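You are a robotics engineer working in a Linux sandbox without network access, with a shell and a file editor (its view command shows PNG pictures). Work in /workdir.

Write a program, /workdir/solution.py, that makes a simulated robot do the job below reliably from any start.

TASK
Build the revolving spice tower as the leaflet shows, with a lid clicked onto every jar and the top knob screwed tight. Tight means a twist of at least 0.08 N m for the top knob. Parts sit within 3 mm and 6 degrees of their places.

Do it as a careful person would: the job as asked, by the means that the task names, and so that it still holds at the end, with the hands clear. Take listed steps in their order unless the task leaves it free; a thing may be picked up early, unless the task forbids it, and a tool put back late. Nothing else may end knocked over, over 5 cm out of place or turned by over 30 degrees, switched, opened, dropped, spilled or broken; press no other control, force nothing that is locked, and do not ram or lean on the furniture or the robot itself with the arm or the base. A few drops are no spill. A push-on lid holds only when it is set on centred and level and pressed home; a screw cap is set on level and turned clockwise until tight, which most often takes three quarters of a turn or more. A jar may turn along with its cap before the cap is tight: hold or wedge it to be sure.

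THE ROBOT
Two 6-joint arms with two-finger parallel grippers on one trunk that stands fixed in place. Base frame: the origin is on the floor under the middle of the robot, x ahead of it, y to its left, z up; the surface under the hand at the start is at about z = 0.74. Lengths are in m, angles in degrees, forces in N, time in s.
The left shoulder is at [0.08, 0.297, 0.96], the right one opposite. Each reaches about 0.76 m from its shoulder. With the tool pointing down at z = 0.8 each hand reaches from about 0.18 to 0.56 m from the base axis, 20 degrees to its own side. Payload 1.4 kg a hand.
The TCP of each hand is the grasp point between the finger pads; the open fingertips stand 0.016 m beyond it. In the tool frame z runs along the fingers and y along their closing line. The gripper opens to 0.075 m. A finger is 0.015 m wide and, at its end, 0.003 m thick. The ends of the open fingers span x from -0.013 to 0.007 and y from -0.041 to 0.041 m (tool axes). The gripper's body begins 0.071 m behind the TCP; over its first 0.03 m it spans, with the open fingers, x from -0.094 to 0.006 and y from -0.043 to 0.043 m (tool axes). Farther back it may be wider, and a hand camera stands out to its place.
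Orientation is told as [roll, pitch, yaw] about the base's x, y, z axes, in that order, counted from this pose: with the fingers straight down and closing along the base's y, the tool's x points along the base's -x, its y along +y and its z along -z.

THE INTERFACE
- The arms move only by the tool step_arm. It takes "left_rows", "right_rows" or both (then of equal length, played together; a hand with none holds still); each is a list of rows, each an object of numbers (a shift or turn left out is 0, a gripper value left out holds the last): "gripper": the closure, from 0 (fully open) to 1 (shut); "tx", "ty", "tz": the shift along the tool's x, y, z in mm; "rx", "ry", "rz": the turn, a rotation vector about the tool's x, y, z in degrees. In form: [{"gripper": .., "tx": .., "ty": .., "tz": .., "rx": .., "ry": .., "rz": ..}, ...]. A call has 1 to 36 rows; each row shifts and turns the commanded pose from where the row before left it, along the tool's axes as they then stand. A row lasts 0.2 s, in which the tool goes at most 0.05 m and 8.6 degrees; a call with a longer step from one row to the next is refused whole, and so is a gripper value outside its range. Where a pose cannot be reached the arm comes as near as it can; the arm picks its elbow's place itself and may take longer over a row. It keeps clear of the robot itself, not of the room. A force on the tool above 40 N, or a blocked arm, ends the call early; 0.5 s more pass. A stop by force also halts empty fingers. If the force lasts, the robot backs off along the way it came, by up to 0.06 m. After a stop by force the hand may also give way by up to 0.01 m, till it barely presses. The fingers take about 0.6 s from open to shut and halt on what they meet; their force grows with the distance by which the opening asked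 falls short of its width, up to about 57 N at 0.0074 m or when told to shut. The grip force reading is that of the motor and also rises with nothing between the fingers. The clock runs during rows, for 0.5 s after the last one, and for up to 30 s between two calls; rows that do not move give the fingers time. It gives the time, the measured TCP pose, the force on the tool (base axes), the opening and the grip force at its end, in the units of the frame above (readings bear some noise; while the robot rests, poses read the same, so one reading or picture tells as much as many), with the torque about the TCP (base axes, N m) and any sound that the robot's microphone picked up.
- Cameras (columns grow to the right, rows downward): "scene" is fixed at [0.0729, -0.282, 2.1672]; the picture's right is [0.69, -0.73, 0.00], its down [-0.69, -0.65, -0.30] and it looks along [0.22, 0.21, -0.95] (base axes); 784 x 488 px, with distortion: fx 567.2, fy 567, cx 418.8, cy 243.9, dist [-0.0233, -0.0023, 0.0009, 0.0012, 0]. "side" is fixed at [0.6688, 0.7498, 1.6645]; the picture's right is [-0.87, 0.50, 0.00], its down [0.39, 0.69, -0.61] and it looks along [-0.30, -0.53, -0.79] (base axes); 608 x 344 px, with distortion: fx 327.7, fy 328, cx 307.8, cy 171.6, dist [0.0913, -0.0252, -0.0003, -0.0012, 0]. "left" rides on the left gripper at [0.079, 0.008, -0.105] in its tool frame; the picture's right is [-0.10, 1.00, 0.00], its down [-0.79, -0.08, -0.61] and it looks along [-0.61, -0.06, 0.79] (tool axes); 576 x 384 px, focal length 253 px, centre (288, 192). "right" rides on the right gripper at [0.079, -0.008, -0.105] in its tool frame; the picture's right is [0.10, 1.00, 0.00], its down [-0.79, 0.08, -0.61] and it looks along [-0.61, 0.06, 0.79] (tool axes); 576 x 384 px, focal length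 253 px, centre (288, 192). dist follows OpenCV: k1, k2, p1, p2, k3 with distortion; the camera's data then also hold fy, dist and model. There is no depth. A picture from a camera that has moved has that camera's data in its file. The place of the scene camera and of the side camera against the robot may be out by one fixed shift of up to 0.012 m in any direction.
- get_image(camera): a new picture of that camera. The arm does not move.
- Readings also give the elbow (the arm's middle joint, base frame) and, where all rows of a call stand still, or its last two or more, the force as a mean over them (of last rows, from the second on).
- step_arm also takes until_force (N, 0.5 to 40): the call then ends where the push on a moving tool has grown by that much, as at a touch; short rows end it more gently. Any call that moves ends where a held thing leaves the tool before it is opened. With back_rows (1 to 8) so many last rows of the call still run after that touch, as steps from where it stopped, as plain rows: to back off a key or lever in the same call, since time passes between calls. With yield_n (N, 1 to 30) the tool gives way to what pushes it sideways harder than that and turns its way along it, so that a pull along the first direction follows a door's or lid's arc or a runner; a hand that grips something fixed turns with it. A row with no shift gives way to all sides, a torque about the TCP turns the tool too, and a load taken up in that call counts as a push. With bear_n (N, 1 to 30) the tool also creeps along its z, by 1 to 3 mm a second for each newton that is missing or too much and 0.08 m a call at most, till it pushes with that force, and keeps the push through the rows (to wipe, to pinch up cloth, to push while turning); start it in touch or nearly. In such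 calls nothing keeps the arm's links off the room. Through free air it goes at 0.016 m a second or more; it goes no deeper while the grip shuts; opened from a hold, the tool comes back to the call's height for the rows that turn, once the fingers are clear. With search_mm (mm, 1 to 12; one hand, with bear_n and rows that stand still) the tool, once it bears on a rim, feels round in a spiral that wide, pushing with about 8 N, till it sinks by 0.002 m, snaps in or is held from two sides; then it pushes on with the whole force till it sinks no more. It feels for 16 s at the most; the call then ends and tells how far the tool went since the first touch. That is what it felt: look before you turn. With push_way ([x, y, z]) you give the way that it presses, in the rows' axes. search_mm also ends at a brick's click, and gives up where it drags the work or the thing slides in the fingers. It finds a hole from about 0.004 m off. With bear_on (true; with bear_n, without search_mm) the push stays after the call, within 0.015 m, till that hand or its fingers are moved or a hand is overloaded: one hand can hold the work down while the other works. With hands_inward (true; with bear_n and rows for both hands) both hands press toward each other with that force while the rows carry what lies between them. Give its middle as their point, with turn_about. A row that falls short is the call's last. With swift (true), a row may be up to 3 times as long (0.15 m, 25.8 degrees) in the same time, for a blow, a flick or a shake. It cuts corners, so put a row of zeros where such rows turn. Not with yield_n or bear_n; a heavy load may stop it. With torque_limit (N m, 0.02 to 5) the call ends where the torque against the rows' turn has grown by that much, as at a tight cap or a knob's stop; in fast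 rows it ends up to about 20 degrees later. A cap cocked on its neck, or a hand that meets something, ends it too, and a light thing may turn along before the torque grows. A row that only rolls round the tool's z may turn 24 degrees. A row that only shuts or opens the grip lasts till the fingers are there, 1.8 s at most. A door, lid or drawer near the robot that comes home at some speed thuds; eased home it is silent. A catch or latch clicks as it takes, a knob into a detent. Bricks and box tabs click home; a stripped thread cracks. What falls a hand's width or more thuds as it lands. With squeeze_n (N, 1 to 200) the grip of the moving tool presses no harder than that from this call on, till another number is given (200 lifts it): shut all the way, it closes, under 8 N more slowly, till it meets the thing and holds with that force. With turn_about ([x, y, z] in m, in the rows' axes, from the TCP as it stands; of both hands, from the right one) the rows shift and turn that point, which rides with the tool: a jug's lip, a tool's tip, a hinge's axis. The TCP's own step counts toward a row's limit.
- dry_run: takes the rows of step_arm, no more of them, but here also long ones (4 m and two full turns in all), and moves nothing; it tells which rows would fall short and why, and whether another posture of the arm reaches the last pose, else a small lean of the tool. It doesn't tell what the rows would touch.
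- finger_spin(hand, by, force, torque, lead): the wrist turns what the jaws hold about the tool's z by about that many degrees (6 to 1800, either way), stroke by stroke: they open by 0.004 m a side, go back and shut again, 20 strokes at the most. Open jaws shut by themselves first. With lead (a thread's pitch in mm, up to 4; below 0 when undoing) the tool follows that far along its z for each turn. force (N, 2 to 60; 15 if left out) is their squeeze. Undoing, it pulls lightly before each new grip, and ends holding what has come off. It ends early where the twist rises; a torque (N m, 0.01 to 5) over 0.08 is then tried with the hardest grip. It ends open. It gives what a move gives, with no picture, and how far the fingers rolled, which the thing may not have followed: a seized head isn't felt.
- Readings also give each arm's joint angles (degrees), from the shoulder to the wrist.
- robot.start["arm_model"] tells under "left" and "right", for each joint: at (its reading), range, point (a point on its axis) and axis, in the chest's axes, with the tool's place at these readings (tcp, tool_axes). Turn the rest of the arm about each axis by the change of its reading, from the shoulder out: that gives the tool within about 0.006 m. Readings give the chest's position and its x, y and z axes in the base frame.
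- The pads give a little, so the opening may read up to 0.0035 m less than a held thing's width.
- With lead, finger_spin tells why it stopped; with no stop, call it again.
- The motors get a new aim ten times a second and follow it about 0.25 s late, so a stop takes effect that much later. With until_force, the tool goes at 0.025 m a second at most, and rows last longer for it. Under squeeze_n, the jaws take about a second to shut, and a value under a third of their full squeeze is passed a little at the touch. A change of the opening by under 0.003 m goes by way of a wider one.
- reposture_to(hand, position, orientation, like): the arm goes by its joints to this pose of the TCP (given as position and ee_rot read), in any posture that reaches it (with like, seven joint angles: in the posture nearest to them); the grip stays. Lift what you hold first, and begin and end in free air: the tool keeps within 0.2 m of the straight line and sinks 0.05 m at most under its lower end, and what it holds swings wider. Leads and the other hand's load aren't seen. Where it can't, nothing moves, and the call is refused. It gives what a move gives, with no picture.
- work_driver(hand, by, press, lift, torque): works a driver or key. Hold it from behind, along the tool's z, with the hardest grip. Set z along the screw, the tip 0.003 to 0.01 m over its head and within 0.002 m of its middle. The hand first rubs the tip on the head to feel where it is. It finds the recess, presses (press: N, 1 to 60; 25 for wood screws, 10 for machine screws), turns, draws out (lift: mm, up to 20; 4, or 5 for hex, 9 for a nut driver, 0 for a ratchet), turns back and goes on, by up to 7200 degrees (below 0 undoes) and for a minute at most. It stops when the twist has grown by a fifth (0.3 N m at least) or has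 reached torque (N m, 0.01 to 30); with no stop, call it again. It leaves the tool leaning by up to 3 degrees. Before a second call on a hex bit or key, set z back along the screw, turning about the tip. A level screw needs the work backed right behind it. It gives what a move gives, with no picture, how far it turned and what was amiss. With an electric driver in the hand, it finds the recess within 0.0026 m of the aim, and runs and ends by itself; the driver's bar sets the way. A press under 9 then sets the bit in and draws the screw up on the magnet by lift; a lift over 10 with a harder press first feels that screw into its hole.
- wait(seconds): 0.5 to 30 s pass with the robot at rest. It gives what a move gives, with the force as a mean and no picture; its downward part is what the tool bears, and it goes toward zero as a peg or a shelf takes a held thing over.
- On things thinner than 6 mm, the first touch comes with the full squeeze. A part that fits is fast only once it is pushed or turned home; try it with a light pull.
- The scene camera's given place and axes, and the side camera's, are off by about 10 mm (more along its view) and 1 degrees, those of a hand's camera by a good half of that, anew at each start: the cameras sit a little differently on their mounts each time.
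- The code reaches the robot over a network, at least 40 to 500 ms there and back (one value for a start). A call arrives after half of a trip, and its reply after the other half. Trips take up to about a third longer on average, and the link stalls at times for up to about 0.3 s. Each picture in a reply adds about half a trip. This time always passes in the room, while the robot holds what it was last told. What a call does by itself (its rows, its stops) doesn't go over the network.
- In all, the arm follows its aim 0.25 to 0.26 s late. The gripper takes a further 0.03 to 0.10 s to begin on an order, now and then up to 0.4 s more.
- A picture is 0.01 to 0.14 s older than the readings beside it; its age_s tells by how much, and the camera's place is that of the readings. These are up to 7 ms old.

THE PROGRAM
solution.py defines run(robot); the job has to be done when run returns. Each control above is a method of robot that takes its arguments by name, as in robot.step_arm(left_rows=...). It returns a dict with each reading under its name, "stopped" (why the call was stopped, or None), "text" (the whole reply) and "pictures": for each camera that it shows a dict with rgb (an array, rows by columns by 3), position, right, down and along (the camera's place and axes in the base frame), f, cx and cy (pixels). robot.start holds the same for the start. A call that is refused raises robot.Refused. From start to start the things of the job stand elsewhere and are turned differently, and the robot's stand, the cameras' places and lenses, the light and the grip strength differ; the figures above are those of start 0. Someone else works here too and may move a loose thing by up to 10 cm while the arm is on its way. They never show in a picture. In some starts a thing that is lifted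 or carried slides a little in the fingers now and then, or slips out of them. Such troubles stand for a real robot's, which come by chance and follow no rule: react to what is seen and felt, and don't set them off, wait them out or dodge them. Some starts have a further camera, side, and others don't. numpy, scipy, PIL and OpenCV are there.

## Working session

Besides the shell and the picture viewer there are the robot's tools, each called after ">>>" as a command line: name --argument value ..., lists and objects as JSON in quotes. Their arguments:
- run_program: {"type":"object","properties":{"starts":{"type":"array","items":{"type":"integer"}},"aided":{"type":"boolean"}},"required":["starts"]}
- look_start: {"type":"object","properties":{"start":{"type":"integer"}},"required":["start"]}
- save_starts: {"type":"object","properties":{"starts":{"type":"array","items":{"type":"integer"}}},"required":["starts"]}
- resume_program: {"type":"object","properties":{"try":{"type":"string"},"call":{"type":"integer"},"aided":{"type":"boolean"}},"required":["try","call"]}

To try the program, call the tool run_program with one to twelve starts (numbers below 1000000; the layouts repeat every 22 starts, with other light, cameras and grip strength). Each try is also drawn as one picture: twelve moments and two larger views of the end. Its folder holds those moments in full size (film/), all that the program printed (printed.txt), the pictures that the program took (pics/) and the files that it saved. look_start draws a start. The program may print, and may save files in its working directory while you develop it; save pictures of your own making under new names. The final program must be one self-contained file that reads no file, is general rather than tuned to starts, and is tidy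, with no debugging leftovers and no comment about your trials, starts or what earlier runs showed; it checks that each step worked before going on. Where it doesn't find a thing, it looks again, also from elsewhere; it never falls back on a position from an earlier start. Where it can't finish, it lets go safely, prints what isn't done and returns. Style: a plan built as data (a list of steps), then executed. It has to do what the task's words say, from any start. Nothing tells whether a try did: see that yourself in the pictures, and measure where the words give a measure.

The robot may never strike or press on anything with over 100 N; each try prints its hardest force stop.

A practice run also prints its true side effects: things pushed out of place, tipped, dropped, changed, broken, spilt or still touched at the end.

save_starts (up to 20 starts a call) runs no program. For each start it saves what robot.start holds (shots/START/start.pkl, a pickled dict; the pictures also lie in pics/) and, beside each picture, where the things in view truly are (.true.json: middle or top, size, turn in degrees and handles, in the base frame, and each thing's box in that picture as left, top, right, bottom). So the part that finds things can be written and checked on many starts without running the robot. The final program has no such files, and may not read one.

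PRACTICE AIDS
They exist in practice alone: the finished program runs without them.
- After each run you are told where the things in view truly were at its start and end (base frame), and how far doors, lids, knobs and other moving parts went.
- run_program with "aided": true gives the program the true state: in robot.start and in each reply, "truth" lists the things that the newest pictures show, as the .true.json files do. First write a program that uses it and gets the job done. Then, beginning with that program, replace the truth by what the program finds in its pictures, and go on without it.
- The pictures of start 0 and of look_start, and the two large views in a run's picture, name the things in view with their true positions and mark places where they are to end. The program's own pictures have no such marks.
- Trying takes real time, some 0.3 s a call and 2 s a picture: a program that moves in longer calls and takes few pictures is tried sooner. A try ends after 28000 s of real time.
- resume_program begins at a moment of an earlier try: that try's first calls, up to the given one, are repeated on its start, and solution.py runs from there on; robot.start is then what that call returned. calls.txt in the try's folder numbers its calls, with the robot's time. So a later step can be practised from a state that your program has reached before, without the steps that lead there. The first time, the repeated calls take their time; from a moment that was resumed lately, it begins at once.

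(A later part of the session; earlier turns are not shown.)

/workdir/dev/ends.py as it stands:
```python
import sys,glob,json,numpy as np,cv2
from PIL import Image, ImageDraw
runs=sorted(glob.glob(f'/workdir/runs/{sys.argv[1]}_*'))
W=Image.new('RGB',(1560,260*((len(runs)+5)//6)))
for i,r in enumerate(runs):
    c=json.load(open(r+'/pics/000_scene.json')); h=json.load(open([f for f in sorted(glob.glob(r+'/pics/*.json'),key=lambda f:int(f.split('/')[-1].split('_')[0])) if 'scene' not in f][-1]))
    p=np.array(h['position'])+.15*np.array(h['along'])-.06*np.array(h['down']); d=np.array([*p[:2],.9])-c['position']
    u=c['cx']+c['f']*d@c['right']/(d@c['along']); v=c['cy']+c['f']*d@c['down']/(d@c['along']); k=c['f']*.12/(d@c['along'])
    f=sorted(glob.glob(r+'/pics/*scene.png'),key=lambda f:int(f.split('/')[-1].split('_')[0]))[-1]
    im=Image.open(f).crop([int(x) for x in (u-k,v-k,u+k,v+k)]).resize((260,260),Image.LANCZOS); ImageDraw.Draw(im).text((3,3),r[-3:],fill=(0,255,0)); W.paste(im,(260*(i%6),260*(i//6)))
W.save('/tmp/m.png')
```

>>> run_program --starts '[279,280,281,282,283,284,286,288,290,291]'

```text
start 279: the program ran to its end; ended at 1920 s after 866 calls; force stops 0; side effects: none; picture: runs/042_start279/film.png
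truly, at the start (base frame, m): spice tower foot middle [0.608, -0.124, 0.838], turned 165.0 degrees; large carousel middle [0.628, 0.075, 0.764], turned -90.0 degrees; large spice jar middle [0.393, 0.0, 0.772], turned -161.0 degrees; large spice jar middle [0.449, -0.1, 0.776], turned -58.0 degrees; large spice jar middle [0.417, 0.154, 0.776], turned -164.0 degrees; large spice jar middle [0.704, 0.235, 0.776], turned -152.0 degrees; small carousel middle [0.628, -0.295, 0.78], turned -90.0 degrees; small spice jar middle [0.671, -0.41, 0.772], turned -80.0 degrees; small spice jar middle [0.463, -0.24, 0.772], turned 45.0 degrees; small spice jar middle [0.467, -0.466, 0.772], turned -70.0 degrees; small spice jar middle [0.524, -0.373, 0.772], turned 41.0 degrees; spacer tube middle [0.384, -0.309, 0.767], turned -87.0 degrees; large spice jar lid middle [0.527, 0.158, 0.755], turned -90.0 degrees; large spice jar lid middle [0.434, 0.328, 0.746], turned 14.0 degrees; large spice jar lid middle [0.628, 0.268, 0.755], turned 39.0 degrees; large spice jar lid middle [0.53, 0.332, 0.746], turned -119.0 degrees
truly, at the end (base frame, m): spice tower foot middle [0.606, -0.126, 0.838], turned 163.0 degrees; large carousel middle [0.606, -0.126, 0.782], turned -39.0 degrees; large spice jar middle [0.601, -0.081, 0.798], turned 105.0 degrees; large spice jar middle [0.56, -0.13, 0.798], turned -80.0 degrees; large spice jar middle [0.61, -0.172, 0.798], turned -120.0 degrees; small carousel middle [0.606, -0.126, 0.883], turned -110.0 degrees; small spice jar middle [0.624, -0.164, 0.879], turned 41.0 degrees; small spice jar middle [0.644, -0.108, 0.879], turned -120.0 degrees; small spice jar middle [0.568, -0.144, 0.879], turned -29.0 degrees; small spice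 jar middle [0.589, -0.088, 0.879], turned -17.0 degrees; spacer tube middle [0.606, -0.126, 0.824], turned -74.0 degrees; large spice jar lid middle [0.601, -0.081, 0.825], turned 135.0 degrees; large spice jar lid middle [0.651, -0.121, 0.825], turned 125.0 degrees; large spice jar lid middle [0.56, -0.13, 0.825], turned -23.0 degrees; large spice jar lid middle [0.61, -0.172, 0.825], turned -106.0 degrees; small spice jar lid middle [0.568, -0.144, 0.901], turned -119.0 degrees
The spice tower is built.

start 280: the program ran to its end; ended at 1637 s after 763 calls; force stops 0; side effects: none; picture: runs/042_start280/film.png
truly, at the start (base frame, m): spice tower foot middle [0.54, 0.09, 0.838], turned -90.0 degrees; large carousel middle [0.563, 0.306, 0.764], turned -2.0 degrees; large spice jar middle [0.34, 0.171, 0.772], turned 150.0 degrees; large spice jar middle [0.325, 0.366, 0.767], turned 97.0 degrees; large spice jar middle [0.407, 0.279, 0.776], turned 83.0 degrees; large spice jar middle [0.403, 0.391, 0.776], turned 23.0 degrees; small carousel middle [0.589, -0.136, 0.78], turned 104.0 degrees; small spice jar middle [0.466, -0.031, 0.772], turned 157.0 degrees; small spice jar middle [0.335, 0.051, 0.763], turned 88.0 degrees; small spice jar middle [0.331, -0.204, 0.763], turned -82.0 degrees; small spice jar middle [0.31, -0.015, 0.763], turned -79.0 degrees; spacer tube middle [0.406, -0.173, 0.776], turned -71.0 degrees; large spice jar lid middle [0.494, 0.541, 0.746], turned -120.0 degrees; large spice jar lid middle [0.675, 0.437, 0.752], turned 152.0 degrees; large spice jar lid middle [0.409, 0.555, 0.746], turned -124.0 degrees; large spice jar lid middle [0.624, 0.534, 0.746], turned -119.0 degrees
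truly, at the end (base frame, m): spice tower foot middle [0.539, 0.091, 0.838], turned -91.0 degrees; large carousel middle [0.539, 0.091, 0.782], turned -152.0 degrees; large spice jar middle [0.582, 0.078, 0.798], turned -92.0 degrees; large spice jar middle [0.525, 0.048, 0.798], turned 115.0 degrees; large spice jar middle [0.494, 0.104, 0.798], turned 61.0 degrees; large spice jar middle [0.552, 0.136, 0.798], turned -99.0 degrees; small carousel middle [0.539, 0.091, 0.883], turned -168.0 degrees; small spice jar middle [0.562, 0.127, 0.879], turned 73.0 degrees; small spice jar middle [0.504, 0.115, 0.879], turned 103.0 degrees; small spice jar middle [0.575, 0.069, 0.879], turned 121.0 degrees; small spice jar middle [0.516, 0.056, 0.879], turned 32.0 degrees; spacer tube middle [0.539, 0.091, 0.824], turned -74.0 degrees; large spice jar lid middle [0.525, 0.048, 0.825], turned -71.0 degrees; large spice jar lid middle [0.494, 0.104, 0.825], turned 129.0 degrees; large spice jar lid middle [0.582, 0.078, 0.825], turned 11.0 degrees; large spice jar lid middle [0.552, 0.136, 0.825], turned 112.0 degrees
The spice tower is built.

start 281: the program ran to its end; ended at 1677 s after 773 calls; force stops 0; side effects: none; picture: runs/042_start281/film.png
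truly, at the start (base frame, m): spice tower foot middle [0.563, -0.069, 0.838], turned -93.0 degrees; large carousel middle [0.578, 0.125, 0.764], turned -90.0 degrees; large spice jar middle [0.379, 0.065, 0.776], turned -124.0 degrees; large spice jar middle [0.339, -0.096, 0.772], turned -78.0 degrees; large spice jar middle [0.331, 0.261, 0.767], turned 54.0 degrees; large spice jar middle [0.43, 0.401, 0.767], turned 172.0 degrees; small carousel middle [0.578, -0.245, 0.78], turned -90.0 degrees; small spice jar middle [0.445, 0.098, 0.772], turned 176.0 degrees; small spice jar middle [0.405, -0.439, 0.772], turned -26.0 degrees; small spice jar middle [0.369, -0.353, 0.772], turned -124.0 degrees; small spice jar middle [0.406, -0.51, 0.763], turned 101.0 degrees; spacer tube middle [0.319, 0.202, 0.767], turned -69.0 degrees; large spice jar lid middle [0.365, 0.382, 0.746], turned 174.0 degrees; large spice jar lid middle [0.61, 0.246, 0.755], turned -3.0 degrees; large spice jar lid middle [0.746, 0.299, 0.746], turned -83.0 degrees; large spice jar lid middle [0.628, 0.322, 0.755], turned 116.0 degrees
truly, at the end (base frame, m): spice tower foot middle [0.562, -0.069, 0.838], turned -93.0 degrees; large carousel middle [0.562, -0.069, 0.782], turned 179.0 degrees; large spice jar middle [0.53, -0.036, 0.798], turned 145.0 degrees; large spice jar middle [0.594, -0.102, 0.798], turned 20.0 degrees; large spice jar middle [0.529, -0.102, 0.798], turned 33.0 degrees; large spice jar middle [0.594, -0.038, 0.798], turned 24.0 degrees; small carousel middle [0.562, -0.069, 0.883], turned -28.0 degrees; small spice jar middle [0.522, -0.081, 0.879], turned -141.0 degrees; small spice jar middle [0.574, -0.109, 0.879], turned 94.0 degrees; small spice jar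 middle [0.55, -0.029, 0.879], turned 169.0 degrees; small spice jar middle [0.602, -0.057, 0.879], turned -30.0 degrees; spacer tube middle [0.562, -0.07, 0.824], turned -121.0 degrees; large spice jar lid middle [0.594, -0.102, 0.825], turned -73.0 degrees; large spice jar lid middle [0.594, -0.038, 0.825], turned -129.0 degrees; large spice jar lid middle [0.529, -0.102, 0.825], turned -53.0 degrees; large spice jar lid middle [0.53, -0.036, 0.825], turned 8.0 degrees
The spice tower is built.

start 282: the program ran to its end; ended at 1917 s after 769 calls; force stops 0; side effects: none; picture: runs/042_start282/film.png
truly, at the start (base frame, m): spice tower foot middle [0.49, -0.06, 0.838], turned -90.0 degrees; large carousel middle [0.528, 0.125, 0.764], turned -90.0 degrees; large spice jar middle [0.289, -0.046, 0.772], turned -94.0 degrees; large spice jar middle [0.345, 0.299, 0.776], turned -52.0 degrees; large spice jar middle [0.261, 0.212, 0.761], turned 84.0 degrees; large spice jar middle [0.472, 0.391, 0.767], turned 52.0 degrees; small carousel middle [0.528, -0.245, 0.78], turned -90.0 degrees; small spice jar middle [0.321, -0.112, 0.772], turned -46.0 degrees; small spice jar middle [0.26, 0.038, 0.758], turned 86.0 degrees; small spice jar middle [0.488, -0.498, 0.763], turned -68.0 degrees; small spice jar middle [0.337, -0.342, 0.772], turned 47.0 degrees; spacer tube middle [0.374, -0.128, 0.776], turned 40.0 degrees; large spice jar lid middle [0.465, 0.277, 0.755], turned 29.0 degrees; large spice jar lid middle [0.592, 0.375, 0.746], turned 106.0 degrees; large spice jar lid middle [0.717, 0.219, 0.746], turned -56.0 degrees; large spice jar lid middle [0.578, 0.282, 0.755], turned -90.0 degrees
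truly, at the end (base frame, m): spice tower foot middle [0.489, -0.061, 0.838], turned -90.0 degrees; large carousel middle [0.489, -0.061, 0.782], turned -160.0 degrees; large spice jar middle [0.53, -0.08, 0.798], turned 125.0 degrees; large spice jar middle [0.446, -0.041, 0.798], turned -139.0 degrees; large spice jar middle [0.469, -0.102, 0.798], turned -5.0 degrees; large spice jar middle [0.508, -0.019, 0.798], turned -69.0 degrees; small carousel middle [0.489, -0.06, 0.883], turned -113.0 degrees; small spice jar middle [0.472, -0.021, 0.879], turned -61.0 degrees; small spice jar middle [0.527, -0.045, 0.879], turned 125.0 degrees; small spice jar middle [0.503, -0.099, 0.879], turned 64.0 degrees; small spice jar middle [0.449, -0.076, 0.879], turned 76.0 degrees; spacer tube middle [0.489, -0.061, 0.824], turned 19.0 degrees; large spice jar lid middle [0.508, -0.019, 0.825], turned -85.0 degrees; large spice jar lid middle [0.469, -0.102, 0.825], turned 164.0 degrees; large spice jar lid middle [0.446, -0.041, 0.825], turned -59.0 degrees; large spice jar lid middle [0.53, -0.08, 0.825], turned 64.0 degrees
The spice tower is built.

start 283: the program ran to its end; ended at 1512 s after 711 calls; force stops 0; side effects: none; picture: runs/042_start283/film.png
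truly, at the start (base frame, m): spice tower foot middle [0.54, -0.06, 0.838], turned -90.0 degrees; large carousel middle [0.578, 0.125, 0.764], turned -90.0 degrees; large spice jar middle [0.429, 0.07, 0.776], turned 171.0 degrees; large spice jar middle [0.423, 0.154, 0.776], turned 121.0 degrees; large spice jar middle [0.41, -0.018, 0.776], turned 73.0 degrees; large spice jar middle [0.327, 0.109, 0.767], turned -162.0 degrees; small carousel middle [0.546, -0.267, 0.78], turned 78.0 degrees; small spice jar middle [0.369, -0.402, 0.772], turned -162.0 degrees; small spice jar middle [0.551, -0.475, 0.763], turned 140.0 degrees; small spice jar middle [0.437, -0.486, 0.763], turned 56.0 degrees; small spice jar middle [0.31, -0.184, 0.758], turned -94.0 degrees; spacer tube middle [0.343, 0.039, 0.767], turned -8.0 degrees; large spice jar lid middle [0.639, 0.388, 0.746], turned -4.0 degrees; large spice jar lid middle [0.431, 0.288, 0.755], turned -104.0 degrees; large spice jar lid middle [0.757, 0.193, 0.746], turned -140.0 degrees; large spice jar lid middle [0.381, 0.366, 0.746], turned 50.0 degrees
truly, at the end (base frame, m): spice tower foot middle [0.538, -0.06, 0.838], turned -91.0 degrees; large carousel middle [0.538, -0.06, 0.782], turned -159.0 degrees; large spice jar middle [0.496, -0.042, 0.798], turned 99.0 degrees; large spice jar middle [0.52, -0.102, 0.798], turned 86.0 degrees; large spice jar middle [0.58, -0.079, 0.798], turned -74.0 degrees; small carousel middle [0.538, -0.06, 0.883], turned 67.0 degrees; small spice jar middle [0.577, -0.045, 0.879], turned 56.0 degrees; small spice jar middle [0.523, -0.021, 0.879], turned 97.0 degrees; small spice jar middle [0.499, -0.076, 0.879], turned 97.0 degrees; small spice jar middle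 [0.554, -0.1, 0.879], turned -86.0 degrees; spacer tube middle [0.538, -0.06, 0.824], turned -28.0 degrees; large spice jar lid middle [0.52, -0.102, 0.825], turned 53.0 degrees; large spice jar lid middle [0.58, -0.079, 0.825], turned 52.0 degrees; large spice jar lid middle [0.496, -0.042, 0.825], turned -156.0 degrees; large spice jar lid middle [0.557, -0.018, 0.825], turned -78.0 degrees; small spice jar lid middle [0.554, -0.1, 0.901], turned -63.0 degrees
The spice tower is built.

start 284: the program ran to its end; ended at 1902 s after 757 calls; force stops 0; side effects: none; picture: runs/042_start284/film.png
truly, at the start (base frame, m): spice tower foot middle [0.507, -0.032, 0.838], turned 179.0 degrees; large carousel middle [0.579, 0.146, 0.764], turned -10.0 degrees; large spice jar middle [0.339, 0.032, 0.772], turned -129.0 degrees; large spice jar middle [0.419, 0.195, 0.776], turned 128.0 degrees; large spice jar middle [0.469, 0.416, 0.767], turned 89.0 degrees; large spice jar middle [0.373, 0.305, 0.776], turned 167.0 degrees; small carousel middle [0.578, -0.245, 0.78], turned -90.0 degrees; small spice jar middle [0.378, -0.174, 0.772], turned -60.0 degrees; small spice jar middle [0.527, -0.488, 0.763], turned -51.0 degrees; small spice jar middle [0.503, -0.37, 0.772], turned -7.0 degrees; small spice jar middle [0.325, -0.248, 0.763], turned 27.0 degrees; spacer tube middle [0.325, 0.273, 0.75], turned -90.0 degrees; large spice jar lid middle [0.602, 0.393, 0.746], turned -152.0 degrees; large spice jar lid middle [0.344, 0.129, 0.752], turned 89.0 degrees; large spice jar lid middle [0.756, 0.331, 0.746], turned 78.0 degrees; large spice jar lid middle [0.544, 0.288, 0.755], turned 156.0 degrees
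truly, at the end (base frame, m): spice tower foot middle [0.506, -0.033, 0.838], turned 178.0 degrees; large carousel middle [0.506, -0.032, 0.782], turned 0.0 degrees; large spice jar middle [0.538, -0.065, 0.798], turned 44.0 degrees; large spice jar middle [0.473, -0.065, 0.798], turned 122.0 degrees; large spice jar middle [0.473, 0.001, 0.798], turned 31.0 degrees; large spice jar middle [0.538, 0.0, 0.798], turned 31.0 degrees; small carousel middle [0.506, -0.033, 0.883], turned -25.0 degrees; small spice jar middle [0.519, -0.072, 0.879], turned 17.0 degrees; small spice jar middle [0.545, -0.018, 0.879], turned 169.0 degrees; small spice jar middle [0.491, 0.007, 0.879], turned -70.0 degrees; small spice jar middle [0.465, -0.047, 0.879], turned 99.0 degrees; spacer tube middle [0.506, -0.033, 0.824], turned -169.0 degrees; large spice jar lid middle [0.538, -0.065, 0.825], turned -23.0 degrees; large spice jar lid middle [0.538, 0.0, 0.825], turned -90.0 degrees; large spice jar lid middle [0.473, 0.001, 0.825], turned 39.0 degrees; large spice jar lid middle [0.473, -0.065, 0.825], turned -158.0 degrees
The spice tower is built.

start 286: the program ran to its end; ended at 1505 s after 744 calls; force stops 0; side effects: none; picture: runs/042_start286/film.png
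truly, at the start (base frame, m): spice tower foot middle [0.49, 0.09, 0.838], turned -90.0 degrees; large carousel middle [0.521, 0.269, 0.764], turned -2.0 degrees; large spice jar middle [0.281, 0.16, 0.767], turned -78.0 degrees; large spice jar middle [0.367, 0.369, 0.776], turned -16.0 degrees; large spice jar middle [0.276, 0.244, 0.767], turned -97.0 degrees; large spice jar middle [0.555, 0.519, 0.767], turned 14.0 degrees; small carousel middle [0.528, -0.095, 0.78], turned -90.0 degrees; small spice jar middle [0.5, -0.197, 0.772], turned 18.0 degrees; small spice jar middle [0.418, -0.106, 0.772], turned 117.0 degrees; small spice jar middle [0.334, -0.088, 0.772], turned 115.0 degrees; small spice jar middle [0.712, -0.176, 0.763], turned 163.0 degrees; spacer tube middle [0.279, 0.082, 0.75], turned 89.0 degrees; large spice jar lid middle [0.366, 0.567, 0.746], turned -6.0 degrees; large spice jar lid middle [0.714, 0.42, 0.746], turned 68.0 degrees; large spice jar lid middle [0.28, 0.431, 0.746], turned -116.0 degrees; large spice jar lid middle [0.482, 0.387, 0.755], turned 102.0 degrees
truly, at the end (base frame, m): spice tower foot middle [0.489, 0.091, 0.838], turned -90.0 degrees; large carousel middle [0.489, 0.09, 0.782], turned -149.0 degrees; large spice jar middle [0.501, 0.135, 0.798], turned 110.0 degrees; large spice jar middle [0.478, 0.046, 0.798], turned 44.0 degrees; large spice jar middle [0.444, 0.102, 0.798], turned 178.0 degrees; large spice jar middle [0.534, 0.079, 0.798], turned 167.0 degrees; small carousel middle [0.489, 0.091, 0.883], turned -80.0 degrees; small spice jar middle [0.523, 0.067, 0.879], turned 150.0 degrees; small spice jar middle [0.465, 0.057, 0.879], turned 140.0 degrees; small spice jar middle [0.454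, 0.116, 0.879], turned 133.0 degrees; small spice jar middle [0.513, 0.126, 0.879], turned 18.0 degrees; spacer tube middle [0.489, 0.09, 0.824], turned 29.0 degrees; large spice jar lid middle [0.534, 0.079, 0.825], turned 115.0 degrees; large spice jar lid middle [0.501, 0.135, 0.825], turned -44.0 degrees; large spice jar lid middle [0.444, 0.102, 0.825], turned -108.0 degrees; large spice jar lid middle [0.478, 0.046, 0.825], turned 163.0 degrees
The spice tower is built.

start 288: the program ran to its end; ended at 1804 s after 849 calls; force stops 0; side effects: none; picture: runs/042_start288/film.png
truly, at the start (base frame, m): spice tower foot middle [0.569, 0.034, 0.838], turned -109.0 degrees; large carousel middle [0.578, 0.225, 0.764], turned -90.0 degrees; large spice jar middle [0.333, 0.079, 0.767], turned 122.0 degrees; large spice jar middle [0.424, 0.156, 0.776], turned 93.0 degrees; large spice jar middle [0.643, 0.47, 0.767], turned 83.0 degrees; large spice jar middle [0.794, 0.344, 0.767], turned 65.0 degrees; small carousel middle [0.556, -0.149, 0.78], turned 10.0 degrees; small spice jar middle [0.341, -0.386, 0.763], turned -82.0 degrees; small spice jar middle [0.549, -0.431, 0.763], turned -148.0 degrees; small spice jar middle [0.431, -0.425, 0.763], turned -92.0 degrees; small spice jar middle [0.734, -0.318, 0.763], turned -10.0 degrees; spacer tube middle [0.318, -0.118, 0.767], turned 178.0 degrees; large spice jar lid middle [0.413, 0.437, 0.752], turned 90.0 degrees; large spice jar lid middle [0.421, 0.226, 0.755], turned -176.0 degrees; large spice jar lid middle [0.331, 0.418, 0.746], turned 155.0 degrees; large spice jar lid middle [0.438, 0.348, 0.755], turned 18.0 degrees
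truly, at the end (base frame, m): spice tower foot middle [0.567, 0.032, 0.838], turned -111.0 degrees; large carousel middle [0.567, 0.032, 0.782], turned -81.0 degrees; large spice jar middle [0.54, -0.006, 0.798], turned -147.0 degrees; large spice jar middle [0.529, 0.059, 0.798], turned 69.0 degrees; large spice jar middle [0.604, 0.005, 0.798], turned -148.0 degrees; large spice jar middle [0.594, 0.069, 0.798], turned -60.0 degrees; small carousel middle [0.567, 0.032, 0.883], turned -12.0 degrees; small spice jar middle [0.602, 0.055, 0.879], turned 164.0 degrees; small spice jar middle [0.544, 0.068, 0.879], turned 172.0 degrees; small spice jar middle [0.532, 0.009, 0.879], turned -49.0 degrees; small spice jar middle [0.59, -0.003, 0.879], turned 110.0 degrees; spacer tube middle [0.567, 0.032, 0.824], turned -107.0 degrees; large spice jar lid middle [0.54, -0.006, 0.825], turned 92.0 degrees; large spice jar lid middle [0.604, 0.005, 0.825], turned -17.0 degrees; large spice jar lid middle [0.529, 0.059, 0.825], turned 141.0 degrees; large spice jar lid middle [0.594, 0.069, 0.825], turned -114.0 degrees
The spice tower is built.

start 290: the program ran to its end; ended at 1779 s after 774 calls; force stops 0; side effects: none; picture: runs/042_start290/film.png
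truly, at the start (base frame, m): spice tower foot middle [0.56, -0.026, 0.838], turned 158.0 degrees; large carousel middle [0.578, 0.175, 0.764], turned -90.0 degrees; large spice jar middle [0.335, 0.022, 0.767], turned 37.0 degrees; large spice jar middle [0.323, 0.114, 0.767], turned 1.0 degrees; large spice jar middle [0.317, 0.23, 0.767], turned 40.0 degrees; large spice jar middle [0.419, 0.428, 0.767], turned -158.0 degrees; small carousel middle [0.578, -0.195, 0.78], turned -90.0 degrees; small spice jar middle [0.339, -0.156, 0.767], turned 109.0 degrees; small spice jar middle [0.328, -0.227, 0.763], turned 31.0 degrees; small spice jar middle [0.405, -0.488, 0.763], turned 38.0 degrees; small spice jar middle [0.546, -0.472, 0.763], turned -106.0 degrees; spacer tube middle [0.471, -0.21, 0.776], turned -1.0 degrees; large spice jar lid middle [0.435, 0.122, 0.755], turned 0.0 degrees; large spice jar lid middle [0.57, 0.424, 0.746], turned 2.0 degrees; large spice jar lid middle [0.432, 0.229, 0.755], turned -100.0 degrees; large spice jar lid middle [0.401, 0.31, 0.755], turned 157.0 degrees
truly, at the end (base frame, m): spice tower foot middle [0.557, -0.028, 0.838], turned 157.0 degrees; large carousel middle [0.557, -0.027, 0.782], turned -89.0 degrees; large spice jar middle [0.523, 0.005, 0.798], turned -52.0 degrees; large spice jar middle [0.525, -0.061, 0.798], turned -14.0 degrees; large spice jar middle [0.588, 0.006, 0.798], turned -153.0 degrees; large spice jar middle [0.59, -0.059, 0.798], turned -42.0 degrees; small carousel middle [0.557, -0.027, 0.883], turned -22.0 degrees; small spice jar middle [0.54, 0.011, 0.879], turned 6.0 degrees; small spice jar middle [0.517, -0.044, 0.879], turned 110.0 degrees; small spice jar middle [0.572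, -0.066, 0.879], turned 180.0 degrees; small spice jar middle [0.595, -0.011, 0.879], turned 121.0 degrees; spacer tube middle [0.557, -0.028, 0.824], turned -23.0 degrees; large spice jar lid middle [0.588, 0.006, 0.825], turned 176.0 degrees; large spice jar lid middle [0.59, -0.059, 0.825], turned 124.0 degrees; large spice jar lid middle [0.523, 0.005, 0.825], turned -136.0 degrees; large spice jar lid middle [0.525, -0.061, 0.825], turned -156.0 degrees
The spice tower is built.

start 291: the program ran to its end; ended at 1792 s after 759 calls; force stops 0; side effects: none; picture: runs/042_start291/film.png
truly, at the start (base frame, m): spice tower foot middle [0.54, -0.01, 0.838], turned -90.0 degrees; large carousel middle [0.578, 0.175, 0.764], turned -90.0 degrees; large spice jar middle [0.338, -0.092, 0.772], turned -75.0 degrees; large spice jar middle [0.419, 0.016, 0.776], turned 3.0 degrees; large spice jar middle [0.563, 0.341, 0.776], turned -49.0 degrees; large spice jar middle [0.462, 0.191, 0.776], turned 80.0 degrees; small carousel middle [0.578, -0.195, 0.78], turned -90.0 degrees; small spice jar middle [0.363, 0.045, 0.772], turned 98.0 degrees; small spice jar middle [0.46, -0.2, 0.772], turned -34.0 degrees; small spice jar middle [0.492, -0.322, 0.772], turned 107.0 degrees; small spice jar middle [0.766, -0.272, 0.763], turned 93.0 degrees; spacer tube middle [0.314, 0.004, 0.767], turned -34.0 degrees; large spice jar lid middle [0.491, 0.289, 0.755], turned 178.0 degrees; large spice jar lid middle [0.318, 0.26, 0.746], turned -50.0 degrees; large spice jar lid middle [0.659, 0.315, 0.755], turned 60.0 degrees; large spice jar lid middle [0.522, 0.431, 0.746], turned -73.0 degrees
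truly, at the end (base frame, m): spice tower foot middle [0.537, -0.011, 0.838], turned -90.0 degrees; large carousel middle [0.537, -0.011, 0.782], turned -91.0 degrees; large spice jar middle [0.568, -0.044, 0.798], turned 104.0 degrees; large spice jar middle [0.504, 0.022, 0.798], turned -2.0 degrees; large spice jar middle [0.569, 0.021, 0.798], turned 173.0 degrees; large spice jar middle [0.503, -0.044, 0.798], turned 79.0 degrees; small carousel middle [0.537, -0.012, 0.883], turned -90.0 degrees; small spice jar middle [0.506, 0.018, 0.879], turned 90.0 degrees; small spice jar middle [0.506, -0.041, 0.879], turned -13.0 degrees; small spice jar middle [0.566, -0.041, 0.879], turned -116.0 degrees; small spice jar middle [0.566, 0.018, 0.879], turned -52.0 degrees; spacer tube middle [0.537, -0.011, 0.824], turned -148.0 degrees; large spice jar lid middle [0.503, -0.044, 0.825], turned -137.0 degrees; large spice jar lid middle [0.569, 0.021, 0.825], turned 106.0 degrees; large spice jar lid middle [0.504, 0.022, 0.825], turned 15.0 degrees; large spice jar lid middle [0.568, -0.044, 0.825], turned 52.0 degrees
The spice tower is built.
```

```bash
cd /workdir && cmp solution.py old/solution_tidy041.py && echo same && python3 dev/ends.py 042 && ls -la /tmp/m.png && for d in runs/042_*; do echo $d; tail -n 2 $d/printed.txt; done
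```

```text
same
-rw-r--r-- 1 agent agent 735231 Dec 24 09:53 /tmp/m.png
runs/042_start279
The spice tower is built.
runs/042_start280
The spice tower is built.
runs/042_start281
The spice tower is built.
runs/042_start282
The spice tower is built.
runs/042_start283
The spice tower is built.
runs/042_start284
The spice tower is built.
runs/042_start286
The spice tower is built.
runs/042_start288
The spice tower is built.
runs/042_start290
The spice tower is built.
runs/042_start291
The spice tower is built.
```

View /tmp/m.png

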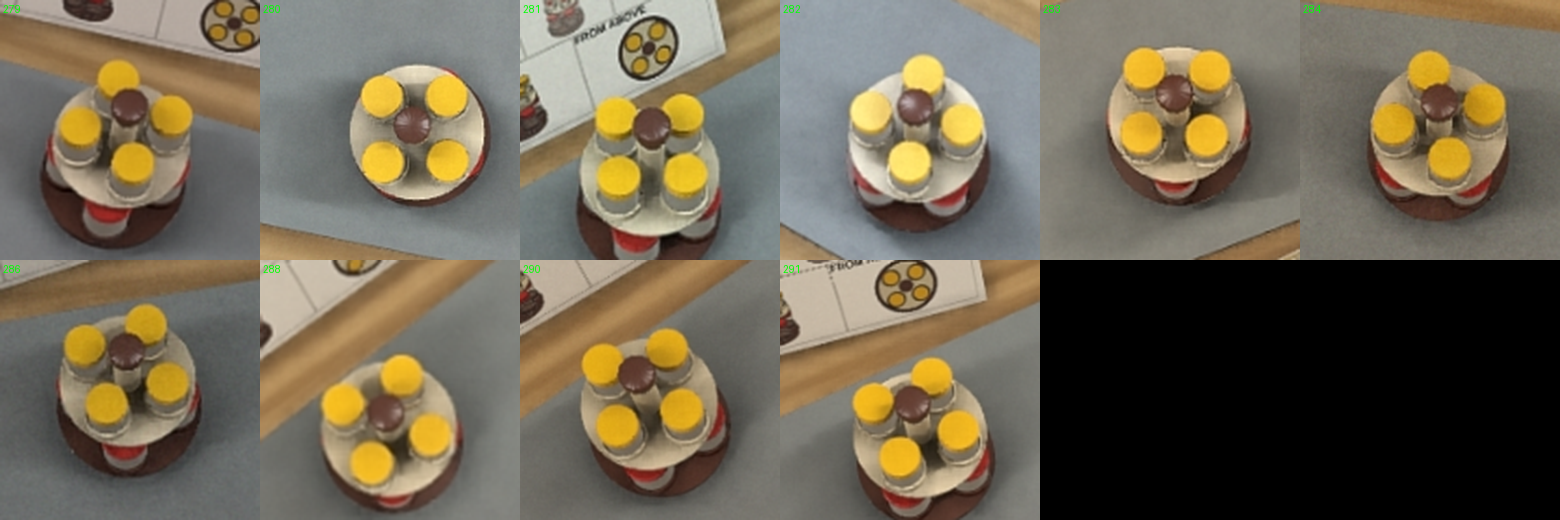

